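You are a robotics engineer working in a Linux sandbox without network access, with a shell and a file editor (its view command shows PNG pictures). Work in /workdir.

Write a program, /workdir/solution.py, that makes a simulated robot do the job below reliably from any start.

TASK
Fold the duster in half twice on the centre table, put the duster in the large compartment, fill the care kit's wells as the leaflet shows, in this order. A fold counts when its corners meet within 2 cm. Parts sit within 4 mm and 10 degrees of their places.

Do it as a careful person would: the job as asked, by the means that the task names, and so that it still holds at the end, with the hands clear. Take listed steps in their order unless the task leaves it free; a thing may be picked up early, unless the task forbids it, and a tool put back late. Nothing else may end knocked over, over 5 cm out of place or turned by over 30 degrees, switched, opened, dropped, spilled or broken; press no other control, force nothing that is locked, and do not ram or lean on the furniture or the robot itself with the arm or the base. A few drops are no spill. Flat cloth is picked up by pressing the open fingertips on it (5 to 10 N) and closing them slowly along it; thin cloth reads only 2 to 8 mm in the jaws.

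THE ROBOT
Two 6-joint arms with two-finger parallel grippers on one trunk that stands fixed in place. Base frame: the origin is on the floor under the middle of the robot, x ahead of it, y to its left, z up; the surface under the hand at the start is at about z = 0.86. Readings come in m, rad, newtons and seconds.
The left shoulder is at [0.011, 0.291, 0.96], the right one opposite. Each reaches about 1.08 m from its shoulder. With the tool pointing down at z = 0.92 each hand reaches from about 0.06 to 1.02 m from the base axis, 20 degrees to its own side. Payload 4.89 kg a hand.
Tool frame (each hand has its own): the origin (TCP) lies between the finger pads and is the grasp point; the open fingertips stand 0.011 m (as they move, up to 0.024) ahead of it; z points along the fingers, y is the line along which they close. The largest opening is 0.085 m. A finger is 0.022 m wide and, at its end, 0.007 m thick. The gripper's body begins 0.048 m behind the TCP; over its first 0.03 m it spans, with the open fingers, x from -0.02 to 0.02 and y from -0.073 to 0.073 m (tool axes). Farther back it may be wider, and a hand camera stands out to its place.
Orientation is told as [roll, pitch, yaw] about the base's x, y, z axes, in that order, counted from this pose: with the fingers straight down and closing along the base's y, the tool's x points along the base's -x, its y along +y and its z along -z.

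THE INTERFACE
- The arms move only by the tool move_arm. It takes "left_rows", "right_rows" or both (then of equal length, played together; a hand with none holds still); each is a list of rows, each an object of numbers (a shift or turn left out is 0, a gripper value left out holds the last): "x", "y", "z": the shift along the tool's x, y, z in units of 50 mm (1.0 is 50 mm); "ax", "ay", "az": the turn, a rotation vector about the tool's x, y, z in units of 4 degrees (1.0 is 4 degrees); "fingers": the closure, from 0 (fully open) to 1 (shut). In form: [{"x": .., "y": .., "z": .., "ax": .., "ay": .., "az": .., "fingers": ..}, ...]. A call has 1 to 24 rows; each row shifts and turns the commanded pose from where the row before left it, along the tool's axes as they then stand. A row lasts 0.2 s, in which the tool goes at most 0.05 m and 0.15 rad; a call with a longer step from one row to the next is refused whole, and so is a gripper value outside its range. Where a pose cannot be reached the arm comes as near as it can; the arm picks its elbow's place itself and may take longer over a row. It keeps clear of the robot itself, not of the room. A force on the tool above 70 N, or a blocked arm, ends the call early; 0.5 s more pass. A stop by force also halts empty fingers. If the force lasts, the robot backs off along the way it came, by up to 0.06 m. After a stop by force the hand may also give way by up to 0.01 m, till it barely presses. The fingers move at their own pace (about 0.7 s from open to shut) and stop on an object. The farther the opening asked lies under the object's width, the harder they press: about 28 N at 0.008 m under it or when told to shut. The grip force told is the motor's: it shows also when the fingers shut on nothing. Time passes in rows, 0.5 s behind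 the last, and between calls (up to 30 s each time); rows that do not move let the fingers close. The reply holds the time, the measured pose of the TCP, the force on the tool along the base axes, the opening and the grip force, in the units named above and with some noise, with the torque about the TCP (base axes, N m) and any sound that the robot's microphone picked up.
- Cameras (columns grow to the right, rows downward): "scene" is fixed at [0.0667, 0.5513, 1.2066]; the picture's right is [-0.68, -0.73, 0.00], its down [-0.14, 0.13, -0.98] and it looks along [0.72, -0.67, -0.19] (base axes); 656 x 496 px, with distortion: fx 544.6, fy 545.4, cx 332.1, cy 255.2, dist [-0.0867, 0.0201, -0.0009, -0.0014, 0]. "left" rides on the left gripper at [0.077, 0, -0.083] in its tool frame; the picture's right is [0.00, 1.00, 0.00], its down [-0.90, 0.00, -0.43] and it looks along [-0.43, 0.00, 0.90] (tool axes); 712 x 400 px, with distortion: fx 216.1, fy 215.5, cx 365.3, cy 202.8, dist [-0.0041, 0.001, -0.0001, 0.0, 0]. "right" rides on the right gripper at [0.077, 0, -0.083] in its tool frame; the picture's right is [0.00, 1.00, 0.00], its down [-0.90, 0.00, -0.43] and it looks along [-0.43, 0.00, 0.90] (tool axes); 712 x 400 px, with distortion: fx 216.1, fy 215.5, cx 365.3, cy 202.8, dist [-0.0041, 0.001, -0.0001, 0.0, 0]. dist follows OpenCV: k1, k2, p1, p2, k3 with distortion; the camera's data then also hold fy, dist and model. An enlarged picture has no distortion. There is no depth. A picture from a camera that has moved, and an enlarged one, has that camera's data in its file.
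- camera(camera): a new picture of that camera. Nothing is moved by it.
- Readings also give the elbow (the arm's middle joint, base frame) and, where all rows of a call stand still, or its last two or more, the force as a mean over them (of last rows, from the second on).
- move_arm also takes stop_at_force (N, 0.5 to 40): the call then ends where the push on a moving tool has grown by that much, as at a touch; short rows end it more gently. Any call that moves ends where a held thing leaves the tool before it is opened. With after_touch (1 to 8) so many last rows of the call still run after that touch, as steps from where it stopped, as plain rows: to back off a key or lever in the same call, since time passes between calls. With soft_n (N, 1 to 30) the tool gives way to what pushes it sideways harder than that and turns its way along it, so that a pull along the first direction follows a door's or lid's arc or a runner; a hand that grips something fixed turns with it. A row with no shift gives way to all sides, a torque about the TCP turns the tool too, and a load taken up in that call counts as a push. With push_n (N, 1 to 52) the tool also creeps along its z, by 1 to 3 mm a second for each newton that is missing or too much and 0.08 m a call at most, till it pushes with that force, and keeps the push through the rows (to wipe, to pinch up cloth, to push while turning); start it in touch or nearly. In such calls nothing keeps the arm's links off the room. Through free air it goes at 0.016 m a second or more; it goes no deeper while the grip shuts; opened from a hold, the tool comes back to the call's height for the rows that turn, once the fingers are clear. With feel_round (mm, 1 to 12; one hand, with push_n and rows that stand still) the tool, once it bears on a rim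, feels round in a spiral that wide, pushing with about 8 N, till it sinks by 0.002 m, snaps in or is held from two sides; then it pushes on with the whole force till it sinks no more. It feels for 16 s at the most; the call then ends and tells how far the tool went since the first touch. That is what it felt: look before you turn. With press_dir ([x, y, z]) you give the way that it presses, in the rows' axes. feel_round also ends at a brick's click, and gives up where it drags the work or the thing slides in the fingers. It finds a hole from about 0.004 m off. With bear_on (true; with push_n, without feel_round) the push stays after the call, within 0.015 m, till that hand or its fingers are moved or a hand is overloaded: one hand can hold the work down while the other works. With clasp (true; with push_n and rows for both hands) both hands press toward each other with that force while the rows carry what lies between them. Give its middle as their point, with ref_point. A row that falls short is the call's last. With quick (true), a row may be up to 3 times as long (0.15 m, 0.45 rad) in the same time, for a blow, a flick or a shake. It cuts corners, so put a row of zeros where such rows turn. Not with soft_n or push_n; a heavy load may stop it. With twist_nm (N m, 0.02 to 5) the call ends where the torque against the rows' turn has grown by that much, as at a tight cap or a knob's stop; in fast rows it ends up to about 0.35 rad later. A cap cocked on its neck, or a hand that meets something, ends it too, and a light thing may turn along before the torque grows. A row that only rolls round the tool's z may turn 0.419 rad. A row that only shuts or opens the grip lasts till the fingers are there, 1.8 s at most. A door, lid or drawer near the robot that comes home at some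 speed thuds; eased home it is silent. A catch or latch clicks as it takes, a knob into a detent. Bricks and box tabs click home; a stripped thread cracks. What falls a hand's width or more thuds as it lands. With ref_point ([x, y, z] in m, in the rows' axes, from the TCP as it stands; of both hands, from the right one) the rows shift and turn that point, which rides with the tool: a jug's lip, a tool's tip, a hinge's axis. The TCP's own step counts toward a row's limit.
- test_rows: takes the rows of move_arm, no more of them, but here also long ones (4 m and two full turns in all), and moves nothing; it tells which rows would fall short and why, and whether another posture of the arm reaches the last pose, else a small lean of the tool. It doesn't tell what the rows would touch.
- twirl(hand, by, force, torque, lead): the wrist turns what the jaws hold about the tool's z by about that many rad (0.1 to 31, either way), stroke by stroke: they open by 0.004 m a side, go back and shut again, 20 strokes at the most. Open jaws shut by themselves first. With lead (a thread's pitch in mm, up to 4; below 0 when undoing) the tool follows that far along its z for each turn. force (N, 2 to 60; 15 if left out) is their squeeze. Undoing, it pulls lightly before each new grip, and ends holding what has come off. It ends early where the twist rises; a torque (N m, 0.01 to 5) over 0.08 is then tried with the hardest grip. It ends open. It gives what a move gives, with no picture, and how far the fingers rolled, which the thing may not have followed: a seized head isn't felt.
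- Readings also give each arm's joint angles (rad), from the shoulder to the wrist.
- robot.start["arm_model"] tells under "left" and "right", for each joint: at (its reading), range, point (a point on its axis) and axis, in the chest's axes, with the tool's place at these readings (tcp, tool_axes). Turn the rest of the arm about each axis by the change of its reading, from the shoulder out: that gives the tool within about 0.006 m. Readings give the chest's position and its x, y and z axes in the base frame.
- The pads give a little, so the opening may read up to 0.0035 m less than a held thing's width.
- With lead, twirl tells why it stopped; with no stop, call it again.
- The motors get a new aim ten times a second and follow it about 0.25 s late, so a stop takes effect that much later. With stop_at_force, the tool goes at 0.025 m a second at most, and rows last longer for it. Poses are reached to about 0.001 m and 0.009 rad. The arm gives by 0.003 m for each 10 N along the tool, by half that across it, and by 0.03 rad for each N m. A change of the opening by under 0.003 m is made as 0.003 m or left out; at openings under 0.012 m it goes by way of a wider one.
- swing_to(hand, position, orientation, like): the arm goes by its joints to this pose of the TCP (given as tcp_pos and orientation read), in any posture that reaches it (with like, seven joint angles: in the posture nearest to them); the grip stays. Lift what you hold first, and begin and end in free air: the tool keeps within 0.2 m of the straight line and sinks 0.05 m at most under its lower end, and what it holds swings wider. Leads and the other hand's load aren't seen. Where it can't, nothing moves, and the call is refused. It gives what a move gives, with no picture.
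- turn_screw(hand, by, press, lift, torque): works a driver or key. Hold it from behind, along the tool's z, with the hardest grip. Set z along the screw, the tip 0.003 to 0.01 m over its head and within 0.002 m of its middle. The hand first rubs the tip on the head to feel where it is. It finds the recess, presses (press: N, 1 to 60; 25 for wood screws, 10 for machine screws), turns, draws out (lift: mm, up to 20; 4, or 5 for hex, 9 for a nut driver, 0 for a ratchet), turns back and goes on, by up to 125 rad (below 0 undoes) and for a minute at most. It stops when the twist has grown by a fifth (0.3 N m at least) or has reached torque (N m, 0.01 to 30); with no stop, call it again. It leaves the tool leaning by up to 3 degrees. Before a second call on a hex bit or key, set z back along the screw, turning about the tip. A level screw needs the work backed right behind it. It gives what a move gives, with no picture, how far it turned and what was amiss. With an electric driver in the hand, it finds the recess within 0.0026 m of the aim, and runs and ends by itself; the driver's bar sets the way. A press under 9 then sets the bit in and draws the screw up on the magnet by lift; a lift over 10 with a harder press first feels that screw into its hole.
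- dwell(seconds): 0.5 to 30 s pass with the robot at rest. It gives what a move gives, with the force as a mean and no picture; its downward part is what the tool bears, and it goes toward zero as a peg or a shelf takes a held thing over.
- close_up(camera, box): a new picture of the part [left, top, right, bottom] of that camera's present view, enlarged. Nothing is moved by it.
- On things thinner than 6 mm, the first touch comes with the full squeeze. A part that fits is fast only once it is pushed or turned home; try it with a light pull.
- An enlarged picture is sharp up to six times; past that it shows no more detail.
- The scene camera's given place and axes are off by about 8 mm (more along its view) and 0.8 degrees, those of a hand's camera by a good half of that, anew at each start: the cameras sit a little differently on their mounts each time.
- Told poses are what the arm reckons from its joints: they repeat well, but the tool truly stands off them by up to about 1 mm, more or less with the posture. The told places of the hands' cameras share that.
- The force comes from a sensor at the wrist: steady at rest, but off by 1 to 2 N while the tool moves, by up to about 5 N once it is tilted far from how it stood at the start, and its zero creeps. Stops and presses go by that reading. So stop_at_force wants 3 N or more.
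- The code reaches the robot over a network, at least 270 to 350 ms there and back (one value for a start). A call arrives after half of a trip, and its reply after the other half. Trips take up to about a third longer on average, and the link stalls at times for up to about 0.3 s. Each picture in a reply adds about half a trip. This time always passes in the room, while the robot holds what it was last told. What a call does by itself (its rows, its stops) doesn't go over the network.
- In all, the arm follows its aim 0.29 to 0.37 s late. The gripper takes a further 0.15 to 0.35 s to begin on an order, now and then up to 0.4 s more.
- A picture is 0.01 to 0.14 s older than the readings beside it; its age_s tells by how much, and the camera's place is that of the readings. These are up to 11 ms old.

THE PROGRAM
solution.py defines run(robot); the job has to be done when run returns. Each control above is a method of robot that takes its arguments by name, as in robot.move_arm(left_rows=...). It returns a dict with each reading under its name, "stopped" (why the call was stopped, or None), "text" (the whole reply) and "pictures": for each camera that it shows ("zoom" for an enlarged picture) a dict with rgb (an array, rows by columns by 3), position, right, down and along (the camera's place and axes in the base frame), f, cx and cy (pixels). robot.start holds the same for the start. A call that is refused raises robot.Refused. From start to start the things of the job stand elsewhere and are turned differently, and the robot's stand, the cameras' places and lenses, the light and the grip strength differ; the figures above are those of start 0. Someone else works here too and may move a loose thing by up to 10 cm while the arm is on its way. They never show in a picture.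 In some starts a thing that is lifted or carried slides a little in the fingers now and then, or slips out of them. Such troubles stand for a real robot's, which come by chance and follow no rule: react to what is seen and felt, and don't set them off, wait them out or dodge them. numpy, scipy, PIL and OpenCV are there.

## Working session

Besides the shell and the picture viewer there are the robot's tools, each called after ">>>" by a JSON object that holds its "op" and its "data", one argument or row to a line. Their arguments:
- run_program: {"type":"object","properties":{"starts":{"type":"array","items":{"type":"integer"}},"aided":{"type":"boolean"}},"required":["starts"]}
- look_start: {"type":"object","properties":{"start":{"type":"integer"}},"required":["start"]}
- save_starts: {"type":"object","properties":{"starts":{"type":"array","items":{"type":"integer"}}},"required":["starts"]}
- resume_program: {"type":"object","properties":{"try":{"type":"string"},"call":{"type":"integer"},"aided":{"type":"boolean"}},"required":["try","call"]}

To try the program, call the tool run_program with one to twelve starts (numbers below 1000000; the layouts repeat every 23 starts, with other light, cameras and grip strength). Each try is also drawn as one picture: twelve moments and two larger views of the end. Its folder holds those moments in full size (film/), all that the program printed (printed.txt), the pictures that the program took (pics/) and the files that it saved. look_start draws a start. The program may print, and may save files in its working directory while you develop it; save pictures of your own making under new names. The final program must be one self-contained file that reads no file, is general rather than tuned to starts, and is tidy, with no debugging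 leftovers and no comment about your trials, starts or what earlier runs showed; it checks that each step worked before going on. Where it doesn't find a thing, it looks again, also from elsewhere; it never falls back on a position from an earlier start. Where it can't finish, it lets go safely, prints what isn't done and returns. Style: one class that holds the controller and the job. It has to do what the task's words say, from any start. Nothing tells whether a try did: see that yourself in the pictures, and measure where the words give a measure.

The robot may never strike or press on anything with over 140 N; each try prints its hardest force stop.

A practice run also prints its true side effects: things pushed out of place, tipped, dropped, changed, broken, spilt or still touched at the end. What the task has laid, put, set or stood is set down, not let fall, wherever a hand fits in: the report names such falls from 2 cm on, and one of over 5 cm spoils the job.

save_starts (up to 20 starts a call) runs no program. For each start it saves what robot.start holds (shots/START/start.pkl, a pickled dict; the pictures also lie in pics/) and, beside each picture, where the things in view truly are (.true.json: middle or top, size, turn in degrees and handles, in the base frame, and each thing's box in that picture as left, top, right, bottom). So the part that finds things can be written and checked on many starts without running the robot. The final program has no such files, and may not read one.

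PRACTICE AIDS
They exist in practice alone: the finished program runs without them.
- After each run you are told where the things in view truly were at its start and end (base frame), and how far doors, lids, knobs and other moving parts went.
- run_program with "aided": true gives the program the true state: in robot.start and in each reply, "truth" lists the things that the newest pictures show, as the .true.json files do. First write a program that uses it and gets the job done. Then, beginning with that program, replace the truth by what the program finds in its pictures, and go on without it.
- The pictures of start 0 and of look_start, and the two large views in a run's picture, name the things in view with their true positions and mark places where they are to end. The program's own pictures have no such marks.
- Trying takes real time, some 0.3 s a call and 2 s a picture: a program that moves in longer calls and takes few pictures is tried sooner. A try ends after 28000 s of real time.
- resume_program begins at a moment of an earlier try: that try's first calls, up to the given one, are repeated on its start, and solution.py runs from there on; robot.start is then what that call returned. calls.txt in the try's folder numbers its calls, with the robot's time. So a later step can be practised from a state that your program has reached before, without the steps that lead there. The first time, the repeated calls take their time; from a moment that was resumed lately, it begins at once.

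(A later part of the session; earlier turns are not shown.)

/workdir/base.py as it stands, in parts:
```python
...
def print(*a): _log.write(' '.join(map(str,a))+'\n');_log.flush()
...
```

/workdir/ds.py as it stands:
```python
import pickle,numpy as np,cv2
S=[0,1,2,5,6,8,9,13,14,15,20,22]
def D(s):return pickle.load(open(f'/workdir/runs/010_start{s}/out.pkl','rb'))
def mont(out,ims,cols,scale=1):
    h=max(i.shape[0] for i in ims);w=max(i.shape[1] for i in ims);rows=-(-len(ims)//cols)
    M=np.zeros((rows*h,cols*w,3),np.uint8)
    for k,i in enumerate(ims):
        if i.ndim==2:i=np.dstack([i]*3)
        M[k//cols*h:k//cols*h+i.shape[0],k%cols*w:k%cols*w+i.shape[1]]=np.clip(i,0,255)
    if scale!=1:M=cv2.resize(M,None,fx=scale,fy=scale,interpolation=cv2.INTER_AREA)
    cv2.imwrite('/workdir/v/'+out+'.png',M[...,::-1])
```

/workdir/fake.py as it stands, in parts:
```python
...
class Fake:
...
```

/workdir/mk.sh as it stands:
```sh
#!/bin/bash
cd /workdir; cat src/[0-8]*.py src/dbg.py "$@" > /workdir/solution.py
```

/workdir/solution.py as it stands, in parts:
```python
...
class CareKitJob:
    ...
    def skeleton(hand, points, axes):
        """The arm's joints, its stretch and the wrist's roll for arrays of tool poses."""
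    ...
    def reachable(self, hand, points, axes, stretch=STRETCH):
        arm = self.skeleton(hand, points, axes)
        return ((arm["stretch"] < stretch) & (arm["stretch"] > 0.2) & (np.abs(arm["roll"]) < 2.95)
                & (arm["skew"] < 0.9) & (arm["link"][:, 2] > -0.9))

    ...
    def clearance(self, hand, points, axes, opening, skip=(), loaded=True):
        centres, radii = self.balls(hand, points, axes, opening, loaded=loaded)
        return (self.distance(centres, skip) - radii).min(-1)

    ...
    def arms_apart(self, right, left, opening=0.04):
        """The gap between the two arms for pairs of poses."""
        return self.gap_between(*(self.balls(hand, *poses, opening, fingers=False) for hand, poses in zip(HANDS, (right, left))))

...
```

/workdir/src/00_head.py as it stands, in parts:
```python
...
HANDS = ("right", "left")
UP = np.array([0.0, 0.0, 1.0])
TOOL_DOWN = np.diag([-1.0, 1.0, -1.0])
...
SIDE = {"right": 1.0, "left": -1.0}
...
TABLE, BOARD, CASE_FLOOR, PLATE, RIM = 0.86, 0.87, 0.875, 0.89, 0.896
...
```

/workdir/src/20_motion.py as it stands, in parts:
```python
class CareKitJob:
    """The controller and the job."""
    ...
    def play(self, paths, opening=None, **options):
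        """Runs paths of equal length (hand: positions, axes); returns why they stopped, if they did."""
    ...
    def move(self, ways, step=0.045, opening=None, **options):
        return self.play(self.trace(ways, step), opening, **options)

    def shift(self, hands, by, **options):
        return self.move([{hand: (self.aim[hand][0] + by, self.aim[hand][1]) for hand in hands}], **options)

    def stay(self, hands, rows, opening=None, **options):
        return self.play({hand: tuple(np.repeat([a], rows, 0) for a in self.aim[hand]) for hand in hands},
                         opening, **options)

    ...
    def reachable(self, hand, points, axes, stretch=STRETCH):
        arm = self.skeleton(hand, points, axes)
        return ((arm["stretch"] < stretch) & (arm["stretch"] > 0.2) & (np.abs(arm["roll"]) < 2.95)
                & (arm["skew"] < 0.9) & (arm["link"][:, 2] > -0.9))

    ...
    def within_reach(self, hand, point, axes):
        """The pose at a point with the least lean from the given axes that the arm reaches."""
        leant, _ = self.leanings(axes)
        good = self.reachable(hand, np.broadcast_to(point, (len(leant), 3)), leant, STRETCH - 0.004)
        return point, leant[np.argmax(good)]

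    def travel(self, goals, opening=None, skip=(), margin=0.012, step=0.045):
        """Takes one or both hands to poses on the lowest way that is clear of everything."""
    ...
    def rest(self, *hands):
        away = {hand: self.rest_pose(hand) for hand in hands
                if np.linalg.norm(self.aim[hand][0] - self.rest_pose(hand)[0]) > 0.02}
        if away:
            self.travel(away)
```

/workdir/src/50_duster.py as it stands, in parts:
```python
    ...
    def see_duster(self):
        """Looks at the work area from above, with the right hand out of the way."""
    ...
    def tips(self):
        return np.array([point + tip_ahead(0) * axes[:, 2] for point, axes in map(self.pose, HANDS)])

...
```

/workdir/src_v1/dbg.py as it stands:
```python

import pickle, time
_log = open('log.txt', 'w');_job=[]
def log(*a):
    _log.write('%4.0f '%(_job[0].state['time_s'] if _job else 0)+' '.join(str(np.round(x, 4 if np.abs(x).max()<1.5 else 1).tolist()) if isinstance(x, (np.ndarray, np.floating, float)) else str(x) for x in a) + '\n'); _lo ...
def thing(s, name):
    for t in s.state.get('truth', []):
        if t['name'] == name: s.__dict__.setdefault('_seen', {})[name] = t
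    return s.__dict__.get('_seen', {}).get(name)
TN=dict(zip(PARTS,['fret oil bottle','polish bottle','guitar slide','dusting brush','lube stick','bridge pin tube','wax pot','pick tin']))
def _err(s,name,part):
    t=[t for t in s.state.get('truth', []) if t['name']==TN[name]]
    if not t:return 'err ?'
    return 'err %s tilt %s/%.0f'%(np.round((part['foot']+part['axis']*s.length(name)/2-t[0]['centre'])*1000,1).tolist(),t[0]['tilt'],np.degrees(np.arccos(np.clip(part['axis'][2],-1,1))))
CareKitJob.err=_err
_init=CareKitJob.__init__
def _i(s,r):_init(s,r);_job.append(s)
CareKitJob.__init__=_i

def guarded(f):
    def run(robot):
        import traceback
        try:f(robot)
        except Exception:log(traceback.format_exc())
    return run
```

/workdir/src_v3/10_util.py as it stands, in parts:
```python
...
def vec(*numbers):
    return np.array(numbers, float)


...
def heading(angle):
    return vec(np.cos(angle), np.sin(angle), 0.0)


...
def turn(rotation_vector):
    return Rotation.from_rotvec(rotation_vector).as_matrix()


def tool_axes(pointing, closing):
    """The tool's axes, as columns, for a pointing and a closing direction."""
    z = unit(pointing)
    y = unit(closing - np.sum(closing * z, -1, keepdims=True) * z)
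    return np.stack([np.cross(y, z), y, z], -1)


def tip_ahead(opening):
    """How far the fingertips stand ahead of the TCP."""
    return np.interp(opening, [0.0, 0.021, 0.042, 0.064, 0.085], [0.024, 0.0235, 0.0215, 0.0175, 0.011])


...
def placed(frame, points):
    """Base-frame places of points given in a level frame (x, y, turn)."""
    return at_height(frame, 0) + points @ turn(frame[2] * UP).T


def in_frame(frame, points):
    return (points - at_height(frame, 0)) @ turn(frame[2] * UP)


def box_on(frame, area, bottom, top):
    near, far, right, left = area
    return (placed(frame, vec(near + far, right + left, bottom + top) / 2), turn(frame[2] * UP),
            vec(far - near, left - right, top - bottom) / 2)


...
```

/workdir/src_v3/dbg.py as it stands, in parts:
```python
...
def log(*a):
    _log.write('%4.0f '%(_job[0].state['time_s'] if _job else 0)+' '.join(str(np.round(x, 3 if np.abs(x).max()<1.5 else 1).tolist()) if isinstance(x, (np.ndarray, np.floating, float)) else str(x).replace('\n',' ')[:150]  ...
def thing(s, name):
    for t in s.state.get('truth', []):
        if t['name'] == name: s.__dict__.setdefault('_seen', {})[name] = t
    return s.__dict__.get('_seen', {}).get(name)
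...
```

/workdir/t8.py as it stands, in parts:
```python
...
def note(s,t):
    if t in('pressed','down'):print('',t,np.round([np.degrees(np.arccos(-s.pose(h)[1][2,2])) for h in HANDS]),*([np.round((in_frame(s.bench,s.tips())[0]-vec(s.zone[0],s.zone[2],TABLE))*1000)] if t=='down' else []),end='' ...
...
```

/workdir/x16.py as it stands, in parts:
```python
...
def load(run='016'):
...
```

```bash
cd /workdir
cat > rs.py <<'E'
# rs.py RUN:TIME ... -> state.py with the job states of those moments; prints the call numbers
import sys,pickle,base64,re
def recs(run):
    f=open('/workdir/runs/%s/views.pkl'%run,'rb')
    while True:
        try:yield pickle.load(f)
        except (EOFError,pickle.UnpicklingError):return
S={}
for a in sys.argv[1:]:
    run,t=a.split(':');t=float(t)
    calls=[(int(l.split()[0]),float(l.split()[1])) for l in open(f'runs/{run}/calls.txt') if re.match(r'\d+ [\d.]+ s',l)]
    n,tc=[c for c in calls if c[1]<=t+.99][-1]
    r=[r for r in recs(run) if r['t']<=tc+.06][-1]
    S[tc]=r['job'];print(run,'call',n,tc,'state of',r['t'])
open('state.py','w').write('''
import base64
_S=pickle.loads(base64.b64decode(%r))
def restore(s):
    t=min(_S,key=lambda t:abs(t-s.robot.start['time_s']));aim=s.aim
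    s.__dict__.update({k:v for k,v in _S[t].items() if k!='aim'})
    _c=s.call;s._seen={}
    def call(control,**k):
        r=_c(control,**k)
        for t in r.get('truth') or []:s._seen[t['name']]=t
        return r
    s.call=call
'''%base64.b64encode(pickle.dumps(S)))
E
python3 rs.py 018_start21:326 018_start7:312 018_start18:282 018_start16:368
grep -n "robot.start" src/*.py | cut -c1-150
cat > e13.py <<'E'
def O(s):return vec(s.zone[0],s.zone[2],TABLE)
def C(s):return in_frame(s.bench,np.array(thing(s,'duster')['own_corners']))-O(s)
def W(s,p):return placed(s.bench,vec(*p)+O(s))
def cax(s,t,yaw,cam):
    t,yaw=np.radians(t),np.radians(yaw)+s.bench[2]
    z=np.cos(t)*heading(yaw)-np.sin(t)*UP;x=cam*heading(yaw+np.pi/2)
    return np.stack([x,np.cross(z,x),z],-1)
def cpose(s,T,axes,w=0.):
    u=axes[:,1]*np.sign(axes[2,1])
    return W(s,T)+w/2*u-tip_ahead(w)*axes[:,2],axes
def shot(s,*cams):
    for c in cams:
        if c=='scene':
            L=s.lens['scene'];A=np.column_stack([L['right'],L['down'],L['along']]);p=(W(s,(0.03,.19,.03))-L['position'])@A;u=p[:2]/p[2]*L['f']+(L['cx'],L['cy'])
            s.call('close_up',camera='scene',box=[int(max(u[0]-150,0)),int(max(u[1]-130,0)),int(u[0]+150),int(min(u[1]+100,495))])
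        else:s.call('camera',camera=c)
def slide(s,pts,by):
    A=turn(s.bench[2]*UP)@TOOL_DOWN
    pose=lambda p,h:{k:s.within_reach(k,W(s,(*q[:2],h+.024)),turn(UP*SIDE[k]*-1.57)@A) for k,q in zip(HANDS,p)}
    s.travel(pose(pts,.05),0.);s.move([pose(pts,.005)],.02);s.stay(HANDS,4,push_n=3);s.note('pressed')
    s.move([{k:(s.aim[k][0]+b@turn(s.bench[2]*UP).T,s.aim[k][1]) for k,b in zip(HANDS,by)}],.008,push_n=3);s.note('down')
    s.shift(HANDS,.05*UP,step=.02);s.note('slid')
def clamp(s,T,A,w=.055,more={}):
    s.travel({h:cpose(s,T[h]+vec(-.04,0,-.005),A[h],w) for h in T}|more,w)
    s.move([{h:cpose(s,T[h]+vec(*d),A[h],w) for h in T} for d in((-.025,0,-.028),(0,0,-.024),(0,0,0))],.008);s.note('under')
    ws=np.linspace(w,0,8)[1:]
    s.play({h:(np.array([cpose(s,T[h],A[h],x)[0] for x in ws]),np.array([A[h]]*len(ws))) for h in T},ws);s.stay(list(T),2,0.);s.note('clamped')
def unclamp(s,hands,w=.016):
    A={h:s.aim[h][1] for h in hands}
    s.stay(hands,3,w);s.note('opened')
    s.move([{h:(s.aim[h][0]-.03*A[h][:,2]*vec(1,1,.3),A[h]) for h in hands}],.006);s.note('withdrawn')
@guarded
def run(robot):
    s=CareKitJob(robot);LIMIT[0]=300;restore(s);s.lens=pickle.loads(base64.b64decode(LENS));robot.start['pictures']=s.lens
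    s.fixtures['table']=[box_on(s.bench,(s.zone[0],1,-2,2),0,TABLE)]
    s.call('dwell',seconds=.5);s.note('start');log(s.bench,vec(*s.zone),thing(s,'centre table'))
    c=C(s);near=np.argsort(c[:,0])[:2];near=near[np.argsort(c[near,1])];far=[i for i in np.argsort(c[:,1]) if i not in near]
    OH=.022
    slide(s,c[near]+[(.038,.025,0),(.038,-.025,0)],[vec(-OH-c[i,0],0,0) for i in near]);shot(s,'scene')
    c=C(s);T={'right':vec(-.006,c[near[0],1]+.012,.002),'left':vec(-.006,c[near[1],1]-.012,.002)}
    A={'right':cax(s,35,15,1),'left':cax(s,35,-15,-1)}
    clamp(s,T,A);shot(s,'scene','right','left')
    ys=[.057,.057+T['left'][1]-T['right'][1]-.002]
    at=lambda x,h:{k:cpose(s,(x,y,h),A[k]) for k,y in zip(HANDS,ys)}
    s.move([at(-.02,.1),at(-.045,.33)],.025);s.note('hang');shot(s,'scene')
    s.move([at(-.045,.095),at(.05,.04),at(.24,.03)],.018);s.note('down');shot(s,'scene')
    c=C(s);x=.24-OH-c[far,0].mean()
    if x>.24:s.move([at(x,.03)],.01);s.note('down')
    c=C(s);mid=c[far,0].mean()+.148
    s.move([at(mid+.01,.125)],.018);s.note('apex');shot(s,'scene','right','left')
    c=C(s);off=[in_frame(s.bench,s.tips())[i]-O(s)-c[near[i]] for i in(0,1)];log('off',np.array(off)*1000)
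    end={k:vec(*(c[far[i]]+off[i]*vec(1.2,1,0))[:2],.012) for i,k in enumerate(HANDS)}
    s.move([{k:cpose(s,end[k]+vec(*d),A[k]) for k in HANDS} for d in((.03,0,.03),(0,0,0))],.012);s.note('down');shot(s,'scene','right','left')
    unclamp(s,HANDS);shot(s,'scene','right','left')
    c=C(s);log('FOLD1',(c[near]-c[far])*1000)
    # second fold
    L=(c[near[1]]+c[far[1]])/2;R=(c[near[0]]+c[far[0]])/2
    s.rest('left')
    T={'right':vec(-.006,L[1]-.014,.002)};A={'right':cax(s,35,15,-1)}
    clamp(s,T,A);shot(s,'scene','right')
    Pn=W(s,(L[0]+.125,L[1]-.015,.002));ax=tool_axes(-UP,heading(s.bench[2]+np.pi/2))
    s.travel({'left':(Pn+.07*UP,ax)},.04);s.move([{'left':(Pn+.028*UP,ax)}],.02);s.stay(['left'],5,push_n=7);s.stay(['left'],7,np.linspace(.04,0,8)[1:],push_n=7);s.shift(['left'],.01*UP,step=.007,opening=0.);s.note('pinched')
    c=C(s);off=T['right']-(c[near[1]]+c[far[1]])/2;log('off',off*1000)
    y0,y1=T['right'][1],R[1]-off[1];xl=L[0]+.122;ways=[]
    for f in np.linspace(0,1,7)[1:]:
        y=y0+f*(y1-y0);h=.012+.1*(1-abs(2*f-1))**.8
        a=turn(A['right'][:,2]*np.pi*np.clip(1.25*f-.1,0,1))@A['right']
        ways.append({'right':(W(s,(-.006+f*(R[0]-L[0]),y,h))-.024*a[:,2],a),'left':(W(s,(xl,y+.008*f,h+.026)),ax)})
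    s.move(ways[:3],.015);s.note('apex');shot(s,'scene');s.move(ways[3:],.015);s.note('down');shot(s,'scene','right')
    s.stay(['left'],4,np.linspace(.012,.03,4));s.shift(['left'],.06*UP,step=.02);unclamp(s,['right']);shot(s,'scene','right')
    c=C(s);log('FOLD2',(c-c.mean(0))*1000);s.rest('left');s.see_duster()
E
python3 - <<'E'
import pickle,base64,numpy as np
s=pickle.load(open('/workdir/shots/21/start.pkl','rb'))
L={k:{a:(b if a!='rgb' else np.zeros(b.shape[:2]+(0,),np.uint8)) for a,b in v.items()} for k,v in s['pictures'].items()}
open('/workdir/lens.py','w').write('LENS=%r\n'%base64.b64encode(pickle.dumps(L)))
E
./mk.sh state.py lens.py e13.py; python3 -c "import solution"; rm -f log.txt views.pkl
```

```text
018_start21 call 132 326.8 state of 326.5
018_start7 call 127 311.8 state of 311.5
018_start18 call 117 281.9 state of 281.5
018_start16 call 168 368.1 state of 367.8
src/20_motion.py:7:        self.state = dict(robot.start)
src/30_camera.py:40:        lens = self.robot.start["pictures"][hand]
src/dbg.py:21:    if s.state['time_s']-s.robot.start['time_s']>LIMIT[0]:raise RuntimeError('time limit')
```

>>> {"op": "resume_program", "data": {
  "try": "018_start21",
  "call": 132,
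  "aided": true
}}

```text
start 21: the program ran to its end; ended at 341 s after 7 calls; force stops 0; side effects: none; picture: runs/019_start21/film.png
truly, at the start (base frame, m): duster middle [0.706, 0.252, 0.882], its own corners [[0.671, 0.142, 0.861], [0.744, 0.218, 0.861], [0.753, 0.353, 0.861], [0.657, 0.2, 0.861]], 18% lying open; centre table top [1.015, 0.1, 0.86], turned 90.0 degrees; large compartment top [0.779, -0.161, 0.875], turned -90.0 degrees; polish bottle middle [0.598, -0.014, 0.92], turned 68.0 degrees; fret oil bottle middle [0.714, -0.018, 0.911], turned -43.0 degrees; dusting brush middle [0.63, -0.083, 0.906], turned 53.0 degrees; guitar slide middle [0.598, -0.182, 0.899], turned -8.0 degrees; bridge pin tube middle [0.57, -0.293, 0.871], turned 90.0 degrees; lube stick middle [0.642, -0.34, 0.893], turned 75.0 degrees; pick tin middle [0.712, -0.432, 0.887], turned 6.0 degrees; wax pot middle [0.615, -0.435, 0.888], turned 83.0 degrees; packing work board middle [0.745, -0.22, 0.865], turned -90.0 degrees; care kit case middle [0.779, -0.22, 0.883], turned -90.0 degrees
truly, at the end (base frame, m): duster middle [0.674, 0.177, 0.861], its own corners [[0.821, 0.326, 0.861], [0.821, 0.038, 0.861], [0.529, 0.029, 0.855], [0.529, 0.322, 0.856]], 100% lying open; centre table top [1.015, 0.1, 0.86], turned 90.0 degrees; large compartment top [0.779, -0.161, 0.875], turned -90.0 degrees; polish bottle middle [0.643, -0.138, 0.92], turned 68.0 degrees; fret oil bottle middle [0.643, -0.245, 0.911], turned -63.0 degrees; dusting brush middle [0.63, -0.083, 0.906], turned 53.0 degrees; guitar slide middle [0.598, -0.182, 0.899], turned -8.0 degrees; bridge pin tube middle [0.57, -0.293, 0.871], turned 90.0 degrees; lube stick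 middle [0.642, -0.34, 0.893], turned 75.0 degrees; pick tin middle [0.712, -0.432, 0.887], turned 6.0 degrees; wax pot middle [0.615, -0.435, 0.888], turned 83.0 degrees; packing work board middle [0.745, -0.22, 0.865], turned -90.0 degrees; care kit case middle [0.779, -0.22, 0.883], turned -90.0 degrees; gummed tape dispenser middle [0.828, 0.66, 0.951], turned -180.0 degrees; water pot middle [0.745, 0.695, 0.915], turned 90.0 degrees
truly, parts that move: gummed tape dispenser lever turns from 0 (shut) to 40 (open) degrees: -0 at the start, -0 to -0 on the way, -0 at the end; guitar high e tuning peg turns from -360 (shut) to 360 (open) degrees: 0 at the start, 0 to 0 on the way, 0 at the end; guitar high e string slides from 0 (shut) to 4 (open) mm: -0 at the start, -0 to -0 on the way, -0 at the end
```

```bash
cd /workdir && ls runs | tail -3 && cat runs/019_start21/log.txt | cut -c1-200
```

```text
018_start5
018_start7
019_start21
 328 start 0.97 (314,321,1) (311,32,1) (24,28,1) (29,319,8) | tips (-98,-360,289) (204,274,367) w [85.1, 85.1] F 
 328 [0.78, -0.22, -0.006] [-0.232, 0.202, 0.222, 0.696] {'name': 'centre table', 'top': [1.015, 0.1, 0.86], 'size': [1.46, 0.89], 'yaw': 90.0}
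 336 pressed 0.97 (314,321,1) (311,32,1) (24,28,1) (29,319,9) | tips (62,53,2) (68,295,2) w [0.001, 0.001] F [[0, -1, 2], [0, 0, 3]]
 338 down 0.99 (273,324,1) (273,36,1) (-19,27,-4) (-19,319,11) | tips (17,53,2) (21,296,1) w [0.001, 0.001] F [[1, -1, 3], [1, 0, 3]]
 340 slid 1.0 (273,324,1) (273,36,1) (-19,27,-5) (-19,320,-4) | tips (17,53,51) (20,296,51) w [0.001, 0.001] F 
Traceback (most recent call last):
  File "solution.py", line 1796, in run
    try:f(robot)
        ~^^^^^^^
  File "solution.py", line 1853, in run
    clamp(s,T,A);shot(s,'scene','right','left')
    ~~~~~^^^^^^^
  File "solution.py", line 1835, in clamp
    s.travel({h:cpose(s,T[h]+vec(-.04,0,-.005),A[h],w) for h in T}|more,w)
    ~~~~~~~~^^^^^^^^^^^^^^^^^^^^^^^^^^^^^^^^^^^^^^^^^^^^^^^^^^^^^^^^^^^^^^
  File "solution.py", line 569, in travel
    raise Trouble("no clear way for the arm")
<run_path>.Trouble: no clear way for the arm
```

```bash
cd /workdir && cat > tmp/a.py <<'E'
import solution,fake
from solution import *
F=fake.Fake(21);F.start['time_s']=326.8;F.st['time_s']=326.8
s=CareKitJob(F);restore(s)
s.fixtures['table']=[box_on(s.bench,(s.zone[0],1,-2,2),0,TABLE)]
T={'right':vec(-.006,.039,.002),'left':vec(-.006,.307,.002)};A={'right':cax(s,35,15,1),'left':cax(s,35,-15,-1)}
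for h in HANDS:
  for d in [(-.04,0,-.005),(0,0,-.024),(0,0,0)]:
    p,a=cpose(s,T[h]+d,A[h],.055);k=s.skeleton(h,p[None],a[None]);print(h,p.round(3),{x:k[x].round(3) for x in('stretch','roll','skew','link','elbow')},s.reachable(h,p[None],a[None]),s.clearance(h,p[None],a[None],.055))
P_=[[x[None] for x in cpose(s,T[h],A[h],.055)] for h in HANDS];print(s.arms_apart(*P_))
print(s.fixtures.keys(),{n:in_frame(s.bench,p['foot']).round(3) for n,p in s.parts.items()})
E
cd tmp; PYTHONPATH=..:$PYTHONPATH python3 a.py
```

```text
right [0.503 0.042 0.891] {'stretch': array([0.402]), 'roll': array([1.865]), 'skew': array([0.383]), 'link': array([[0.458, 0.42 , 0.784]]), 'elbow': array([[ 0.239, -0.256,  1.309]])} [ True] [0.04315299]
right [0.543 0.042 0.872] {'stretch': array([0.427]), 'roll': array([1.829]), 'skew': array([0.342]), 'link': array([[0.472, 0.387, 0.792]]), 'elbow': array([[ 0.267, -0.25 ,  1.29 ]])} [ True] [0.00315299]
right [0.543 0.042 0.896] {'stretch': array([0.426]), 'roll': array([1.829]), 'skew': array([0.342]), 'link': array([[0.472, 0.387, 0.792]]), 'elbow': array([[ 0.252, -0.263,  1.305]])} [ True] [0.00373381]
left [0.505 0.31  0.891] {'stretch': array([0.159]), 'roll': array([-1.206]), 'skew': array([0.454]), 'link': array([[0.611, 0.202, 0.765]]), 'elbow': array([[0.233, 0.477, 1.344]])} [False] [0.04315299]
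left [0.545 0.31  0.872] {'stretch': array([0.206]), 'roll': array([-1.24]), 'skew': array([0.421]), 'link': array([[0.609, 0.169, 0.775]]), 'elbow': array([[0.27 , 0.478, 1.325]])} [ True] [0.00315299]
left [0.545 0.31  0.896] {'stretch': array([0.205]), 'roll': array([-1.24]), 'skew': array([0.421]), 'link': array([[0.609, 0.169, 0.775]]), 'elbow': array([[0.228, 0.467, 1.348]])} [ True] [0.00373381]
[0.10707258]
dict_keys(['table', 'case', 'board', 'dispenser', 'beside the dispenser']) {'slide': array([-0.182,  0.037,  0.87 ]), 'brush': array([-0.15 ,  0.136,  0.87 ]), 'lube stick': array([-0.137, -0.121,  0.87 ]), 'pin tube': array([-0.184, -0.074,  0.871]), 'wax pot': array([-0.163, -0.216,  0.87 ]), 'pick tin': array([-0.066, -0.212,  0.87 ]), 'fret oil': array([-0.136, -0.026,  0.87 ]), 'polish': array([-0.136,  0.082,  0.87 ])}
```

```bash
cd /workdir && sed -i 's/(arm\["stretch"\] > 0.2)/(arm["stretch"] > 0.135)/' src/20_motion.py && ./mk.sh state.py lens.py e13.py && cat > tmp/a.py <<'E'
import solution,fake,sys
from solution import *
F=fake.Fake(21);F.start['time_s']=326.8;F.st['time_s']=326.8
d=[t for t in F.start['truth'] if t['name']=='duster'][0];d['own_corners']=[[0.821, 0.326, 0.861], [0.821, 0.038, 0.861], [0.529, 0.029, 0.855], [0.529, 0.322, 0.856]]
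F.st['truth']=F.start['truth']
solution.run(F);print(open('log.txt').read()[-900:])
E
cd tmp; PYTHONPATH=..:$PYTHONPATH python3 a.py
```

```text
 (273,324,1) (273,36,1) (-19,27,-5) (-19,320,-4) | tips (-26,40,17) (248,53,74) w [16.0, 30.0] F 
 327 FOLD2 [[145.1, 148.2, 2.8], [146.9, -139.8, 2.8], [-145.0, -150.7, -3.3], [-146.9, 142.3, -2.3]]
lose_up", camera=hand, box=box)["pictures"]["zoom"])
           ~~~~~~~~~~~~^^^^^^^^^^^^^^^^^^^^^^^^^^^^^^^^^^^^^^^^^^^^^^^^^^^^^^^^^^^^^^^^^^^^^^^
  File "/workdir/solution.py", line 1772, in _v
    v=_view(s,hand,picture);f=sys._getframe(2);by=[]
  File "/workdir/solution.py", line 590, in view_of
    return self.developed(view)
           ~~~~~~~~~~~~~~^^^^^^
  File "/workdir/solution.py", line 602, in developed
    colours = cv2.GaussianBlur((view["rgb"] / (170.0 if white is None else white)).astype(np.float32), (0, 0), 0.8)
                                ~~~~~~~~~~~~^~~~~~~~~~~~~~~~~~~~~~~~~~~~~~~~~~~~~
ValueError: operands could not be broadcast together with shapes (400,712,0) (3,) 
```

>>> {"op": "resume_program", "data": {
  "try": "018_start21",
  "call": 132,
  "aided": true
}}

```text
start 21: the program ran to its end; ended at 443 s after 61 calls; force stops 0; side effects: none; picture: runs/020_start21/film.png
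truly, at the start (base frame, m): duster middle [0.706, 0.252, 0.882], its own corners [[0.671, 0.142, 0.861], [0.744, 0.218, 0.861], [0.753, 0.353, 0.861], [0.657, 0.2, 0.861]], 18% lying open; centre table top [1.015, 0.1, 0.86], turned 90.0 degrees; large compartment top [0.779, -0.161, 0.875], turned -90.0 degrees; polish bottle middle [0.598, -0.014, 0.92], turned 68.0 degrees; fret oil bottle middle [0.714, -0.018, 0.911], turned -43.0 degrees; dusting brush middle [0.63, -0.083, 0.906], turned 53.0 degrees; guitar slide middle [0.598, -0.182, 0.899], turned -8.0 degrees; bridge pin tube middle [0.57, -0.293, 0.871], turned 90.0 degrees; lube stick middle [0.642, -0.34, 0.893], turned 75.0 degrees; pick tin middle [0.712, -0.432, 0.887], turned 6.0 degrees; wax pot middle [0.615, -0.435, 0.888], turned 83.0 degrees; packing work board middle [0.745, -0.22, 0.865], turned -90.0 degrees; care kit case middle [0.779, -0.22, 0.883], turned -90.0 degrees
truly, at the end (base frame, m): duster middle [0.62, 0.122, 0.866], its own corners [[0.536, 0.047, 0.859], [0.572, 0.059, 0.861], [0.575, 0.06, 0.863], [0.539, 0.046, 0.859]], 29% lying open; centre table top [1.015, 0.1, 0.86], turned 90.0 degrees; large compartment top [0.784, -0.162, 0.875], turned -91.0 degrees; polish bottle middle [0.676, -0.144, 0.918], turned 71.0 degrees; fret oil bottle middle [0.643, -0.245, 0.911], turned -63.0 degrees; dusting brush middle [0.664, -0.053, 0.881], turned 125.0 degrees; guitar slide middle [0.562, -0.232, 0.872], turned 91.0 degrees; bridge pin tube middle [0.57, -0.293, 0.871], turned 90.0 degrees; lube stick middle [0.642, -0.34, 0.893], turned 75.0 degrees; pick tin middle [0.712, -0.432, 0.887], turned 6.0 degrees; wax pot middle [0.615, -0.435, 0.888], turned 83.0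 degrees; gummed tape dispenser lever middle [0.891, 0.592, 1.072], turned to -0.0 degrees (shut 0.0, open 40.0); gummed tape dispenser middle [0.828, 0.66, 0.951], turned -180.0 degrees; packing work board middle [0.745, -0.22, 0.865], turned -90.0 degrees
truly, parts that move: gummed tape dispenser lever turns from 0 (shut) to 40 (open) degrees: -0 at the start, -0 to -0 on the way, -0 at the end
```

```bash
cd /workdir && d=$(ls -d runs/*|tail -1) && echo $d && cut -c1-200 $d/log.txt; ls $d/pics | tail -30 | tr '\n' ' '
```

```text
runs/020_start21
 328 start 0.97 (314,321,1) (311,32,1) (24,28,1) (29,319,8) | tips (-98,-360,289) (204,274,367) w [85.1, 85.1] F 
 328 [0.78, -0.22, -0.006] [-0.232, 0.202, 0.222, 0.696] {'name': 'centre table', 'top': [1.015, 0.1, 0.86], 'size': [1.46, 0.89], 'yaw': 90.0}
 336 pressed 0.97 (314,321,1) (311,32,1) (24,28,1) (29,319,9) | tips (63,53,2) (68,295,2) w [0.001, 0.001] F [[0, -1, 3], [0, 0, 2]]
 338 down 1.0 (273,324,1) (273,36,1) (-20,28,-4) (-19,319,11) | tips (17,53,2) (21,296,2) w [0.001, 0.001] F [[1, -1, 3], [1, 0, 3]]
 340 slid 0.99 (273,324,1) (272,36,1) (-19,28,-5) (-20,319,-4) | tips (17,53,50) (20,296,50) w [0.001, 0.001] F 
 346 under 0.99 (273,324,1) (272,36,1) (-18,29,14) (-16,317,18) | tips (15,45,21) (16,302,21) w [55.7, 54.7] F 
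 350 clamped 1.0 (271,325,1) (270,36,1) (-19,29,17) (-21,319,18) | tips (-4,41,5) (-2,307,4) w [2.6, 1.9] F 
 356 hang 0.18 (-20,349,62) (-22,59,61) (-56,49,340) (-60,337,344) | tips (-41,61,328) (-42,324,330) w [1.9, 1.9] F 
 360 STOP None ["left hand out of reach, approached as far as the arm can: row 14 (row 14: the arm would meet the robot's body; short by 0.007 m and 0.0 rad)"] [(0.41, 1.9), (0.153, -1.11)]
 360 down 0.16 (-41,352,-166) (-40,61,-171) (-58,47,107) (-60,337,116) | tips (-43,59,95) (-42,324,102) w [1.9, 1.9] F [[2, 0, 3], [-2, -1, 3]]
 369 down 0.89 (10,343,10) (13,51,12) (247,45,46) (247,333,44) | tips (262,57,34) (265,321,30) w [1.9, 1.9] F [[2, 0, 3], [-1, -1, 2]]
 371 apex 0.62 (10,343,10) (13,51,12) (155,45,134) (153,334,139) | tips (170,57,122) (171,322,125) w [1.9, 1.9] F 
 371 off [[14.3, 11.8, -12.6], [17.8, -12.7, -14.5]]
 377 down 0.51 (4,344,10) (10,52,7) (15,51,25) (14,342,26) | tips (30,63,12) (33,330,12) w [1.9, 1.9] F [[2, 1, 3], [-1, -1, 2]]
 380 opened 0.51 (2,344,8) (8,52,1) (12,50,19) (16,340,23) | tips (30,63,13) (33,330,12) w [15.7, 15.7] F 
 382 withdrawn 0.52 (-14,346,4) (3,49,5) (5,50,6) (1,345,16) | tips (7,56,18) (9,336,17) w [16.0, 16.0] F 
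 382 FOLD1 [[2.0, 1.0, 1.0], [15.0, -0.9, 12.0]]
 398 under 0.51 (-9,346,12) (3,49,5) (5,50,6) (-3,344,8) | tips (17,336,21) (-97,358,286) w [54.7, 16.0] F 
 402 clamped 0.51 (-13,345,10) (3,49,5) (6,50,6) (-6,344,6) | tips (-2,332,5) (-97,358,286) w [3.2, 16.0] F 
 415 pinched 0.48 (-13,345,10) (24,61,5) (27,62,6) (-6,344,6) | tips (-2,331,5) (120,329,10) w [3.2, 2.6] F 
 415 off [6.7, -13.0, -6.0]
 419 apex 0.27 (5,196,128) (24,61,4) (26,62,5) (8,196,121) | tips (3,197,109) (115,202,113) w [2.6, 2.6] F 
 424 down 0.26 (3,43,15) (24,57,1) (26,57,2) (6,51,11) | tips (6,62,10) (115,71,16) w [2.6, 2.6] F [[2, 1, 3], [0, 1, 3]]
 431 opened 0.28 (-5,43,12) (25,57,1) (27,58,3) (2,48,8) | tips (6,62,10) (115,72,74) w [15.7, 30.4] F 
 433 withdrawn 0.29 (-12,45,-1) (24,57,1) (27,58,3) (-9,44,-1) | tips (-18,56,15) (115,72,74) w [15.7, 30.4] F 
 433 FOLD2 [[-19.5, -6.1, -1.5], [16.5, 6.1, 0.5], [19.5, 7.1, 2.5], [-16.5, -7.1, -1.5]]
194_left.json 194_left.png 196_zoom.json 196_zoom.png 197_right.json 197_right.png 198_left.json 198_left.png 201_zoom.json 201_zoom.png 202_right.json 202_right.png 203_left.json 203_left.png 211_zoom.json 211_zoom.png 212_right.json 212_right.png 220_zoom.json 220_zoom.png 222_zoom.json 222_zoom.png 223_right.json 223_right.png 229_zoom.json 229_zoom.png 230_right.json 230_right.png 234_zoom.json 234_zoom.png 
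```

```bash
cd /workdir && cat > pm.py <<'E'
# pm.py run pattern cols scale [first last]: montage of the program's pictures -> v/a.png
import sys,glob,cv2,numpy as np
from ds import mont
run,pat,cols,sc=sys.argv[1:5];lo,hi=(int(sys.argv[5]),int(sys.argv[6])) if len(sys.argv)>5 else (0,99999)
ims=[]
for f in sorted(glob.glob(f'runs/{run}/pics/*{pat}*.png')):
    n=int(f.split('/')[-1].split('_')[0])
    if lo<=n<=hi:
        im=cv2.imread(f)[...,::-1].copy();cv2.putText(im,str(n),(4,30),0,1,(255,255,0),2);ims.append(im)
mont('a',ims,int(cols),float(sc))
E
ls runs/020_start21/pics | grep png | tr '\n' ' '; python3 pm.py 020_start21 zoom 3 0.8 165 230
```

```text
168_zoom.png 175_zoom.png 181_zoom.png 182_right.png 183_left.png 185_zoom.png 187_zoom.png 192_zoom.png 193_right.png 194_left.png 196_zoom.png 197_right.png 198_left.png 201_zoom.png 202_right.png 203_left.png 211_zoom.png 212_right.png 220_zoom.png 222_zoom.png 223_right.png 229_zoom.png 230_right.png 234_zoom.png 
```

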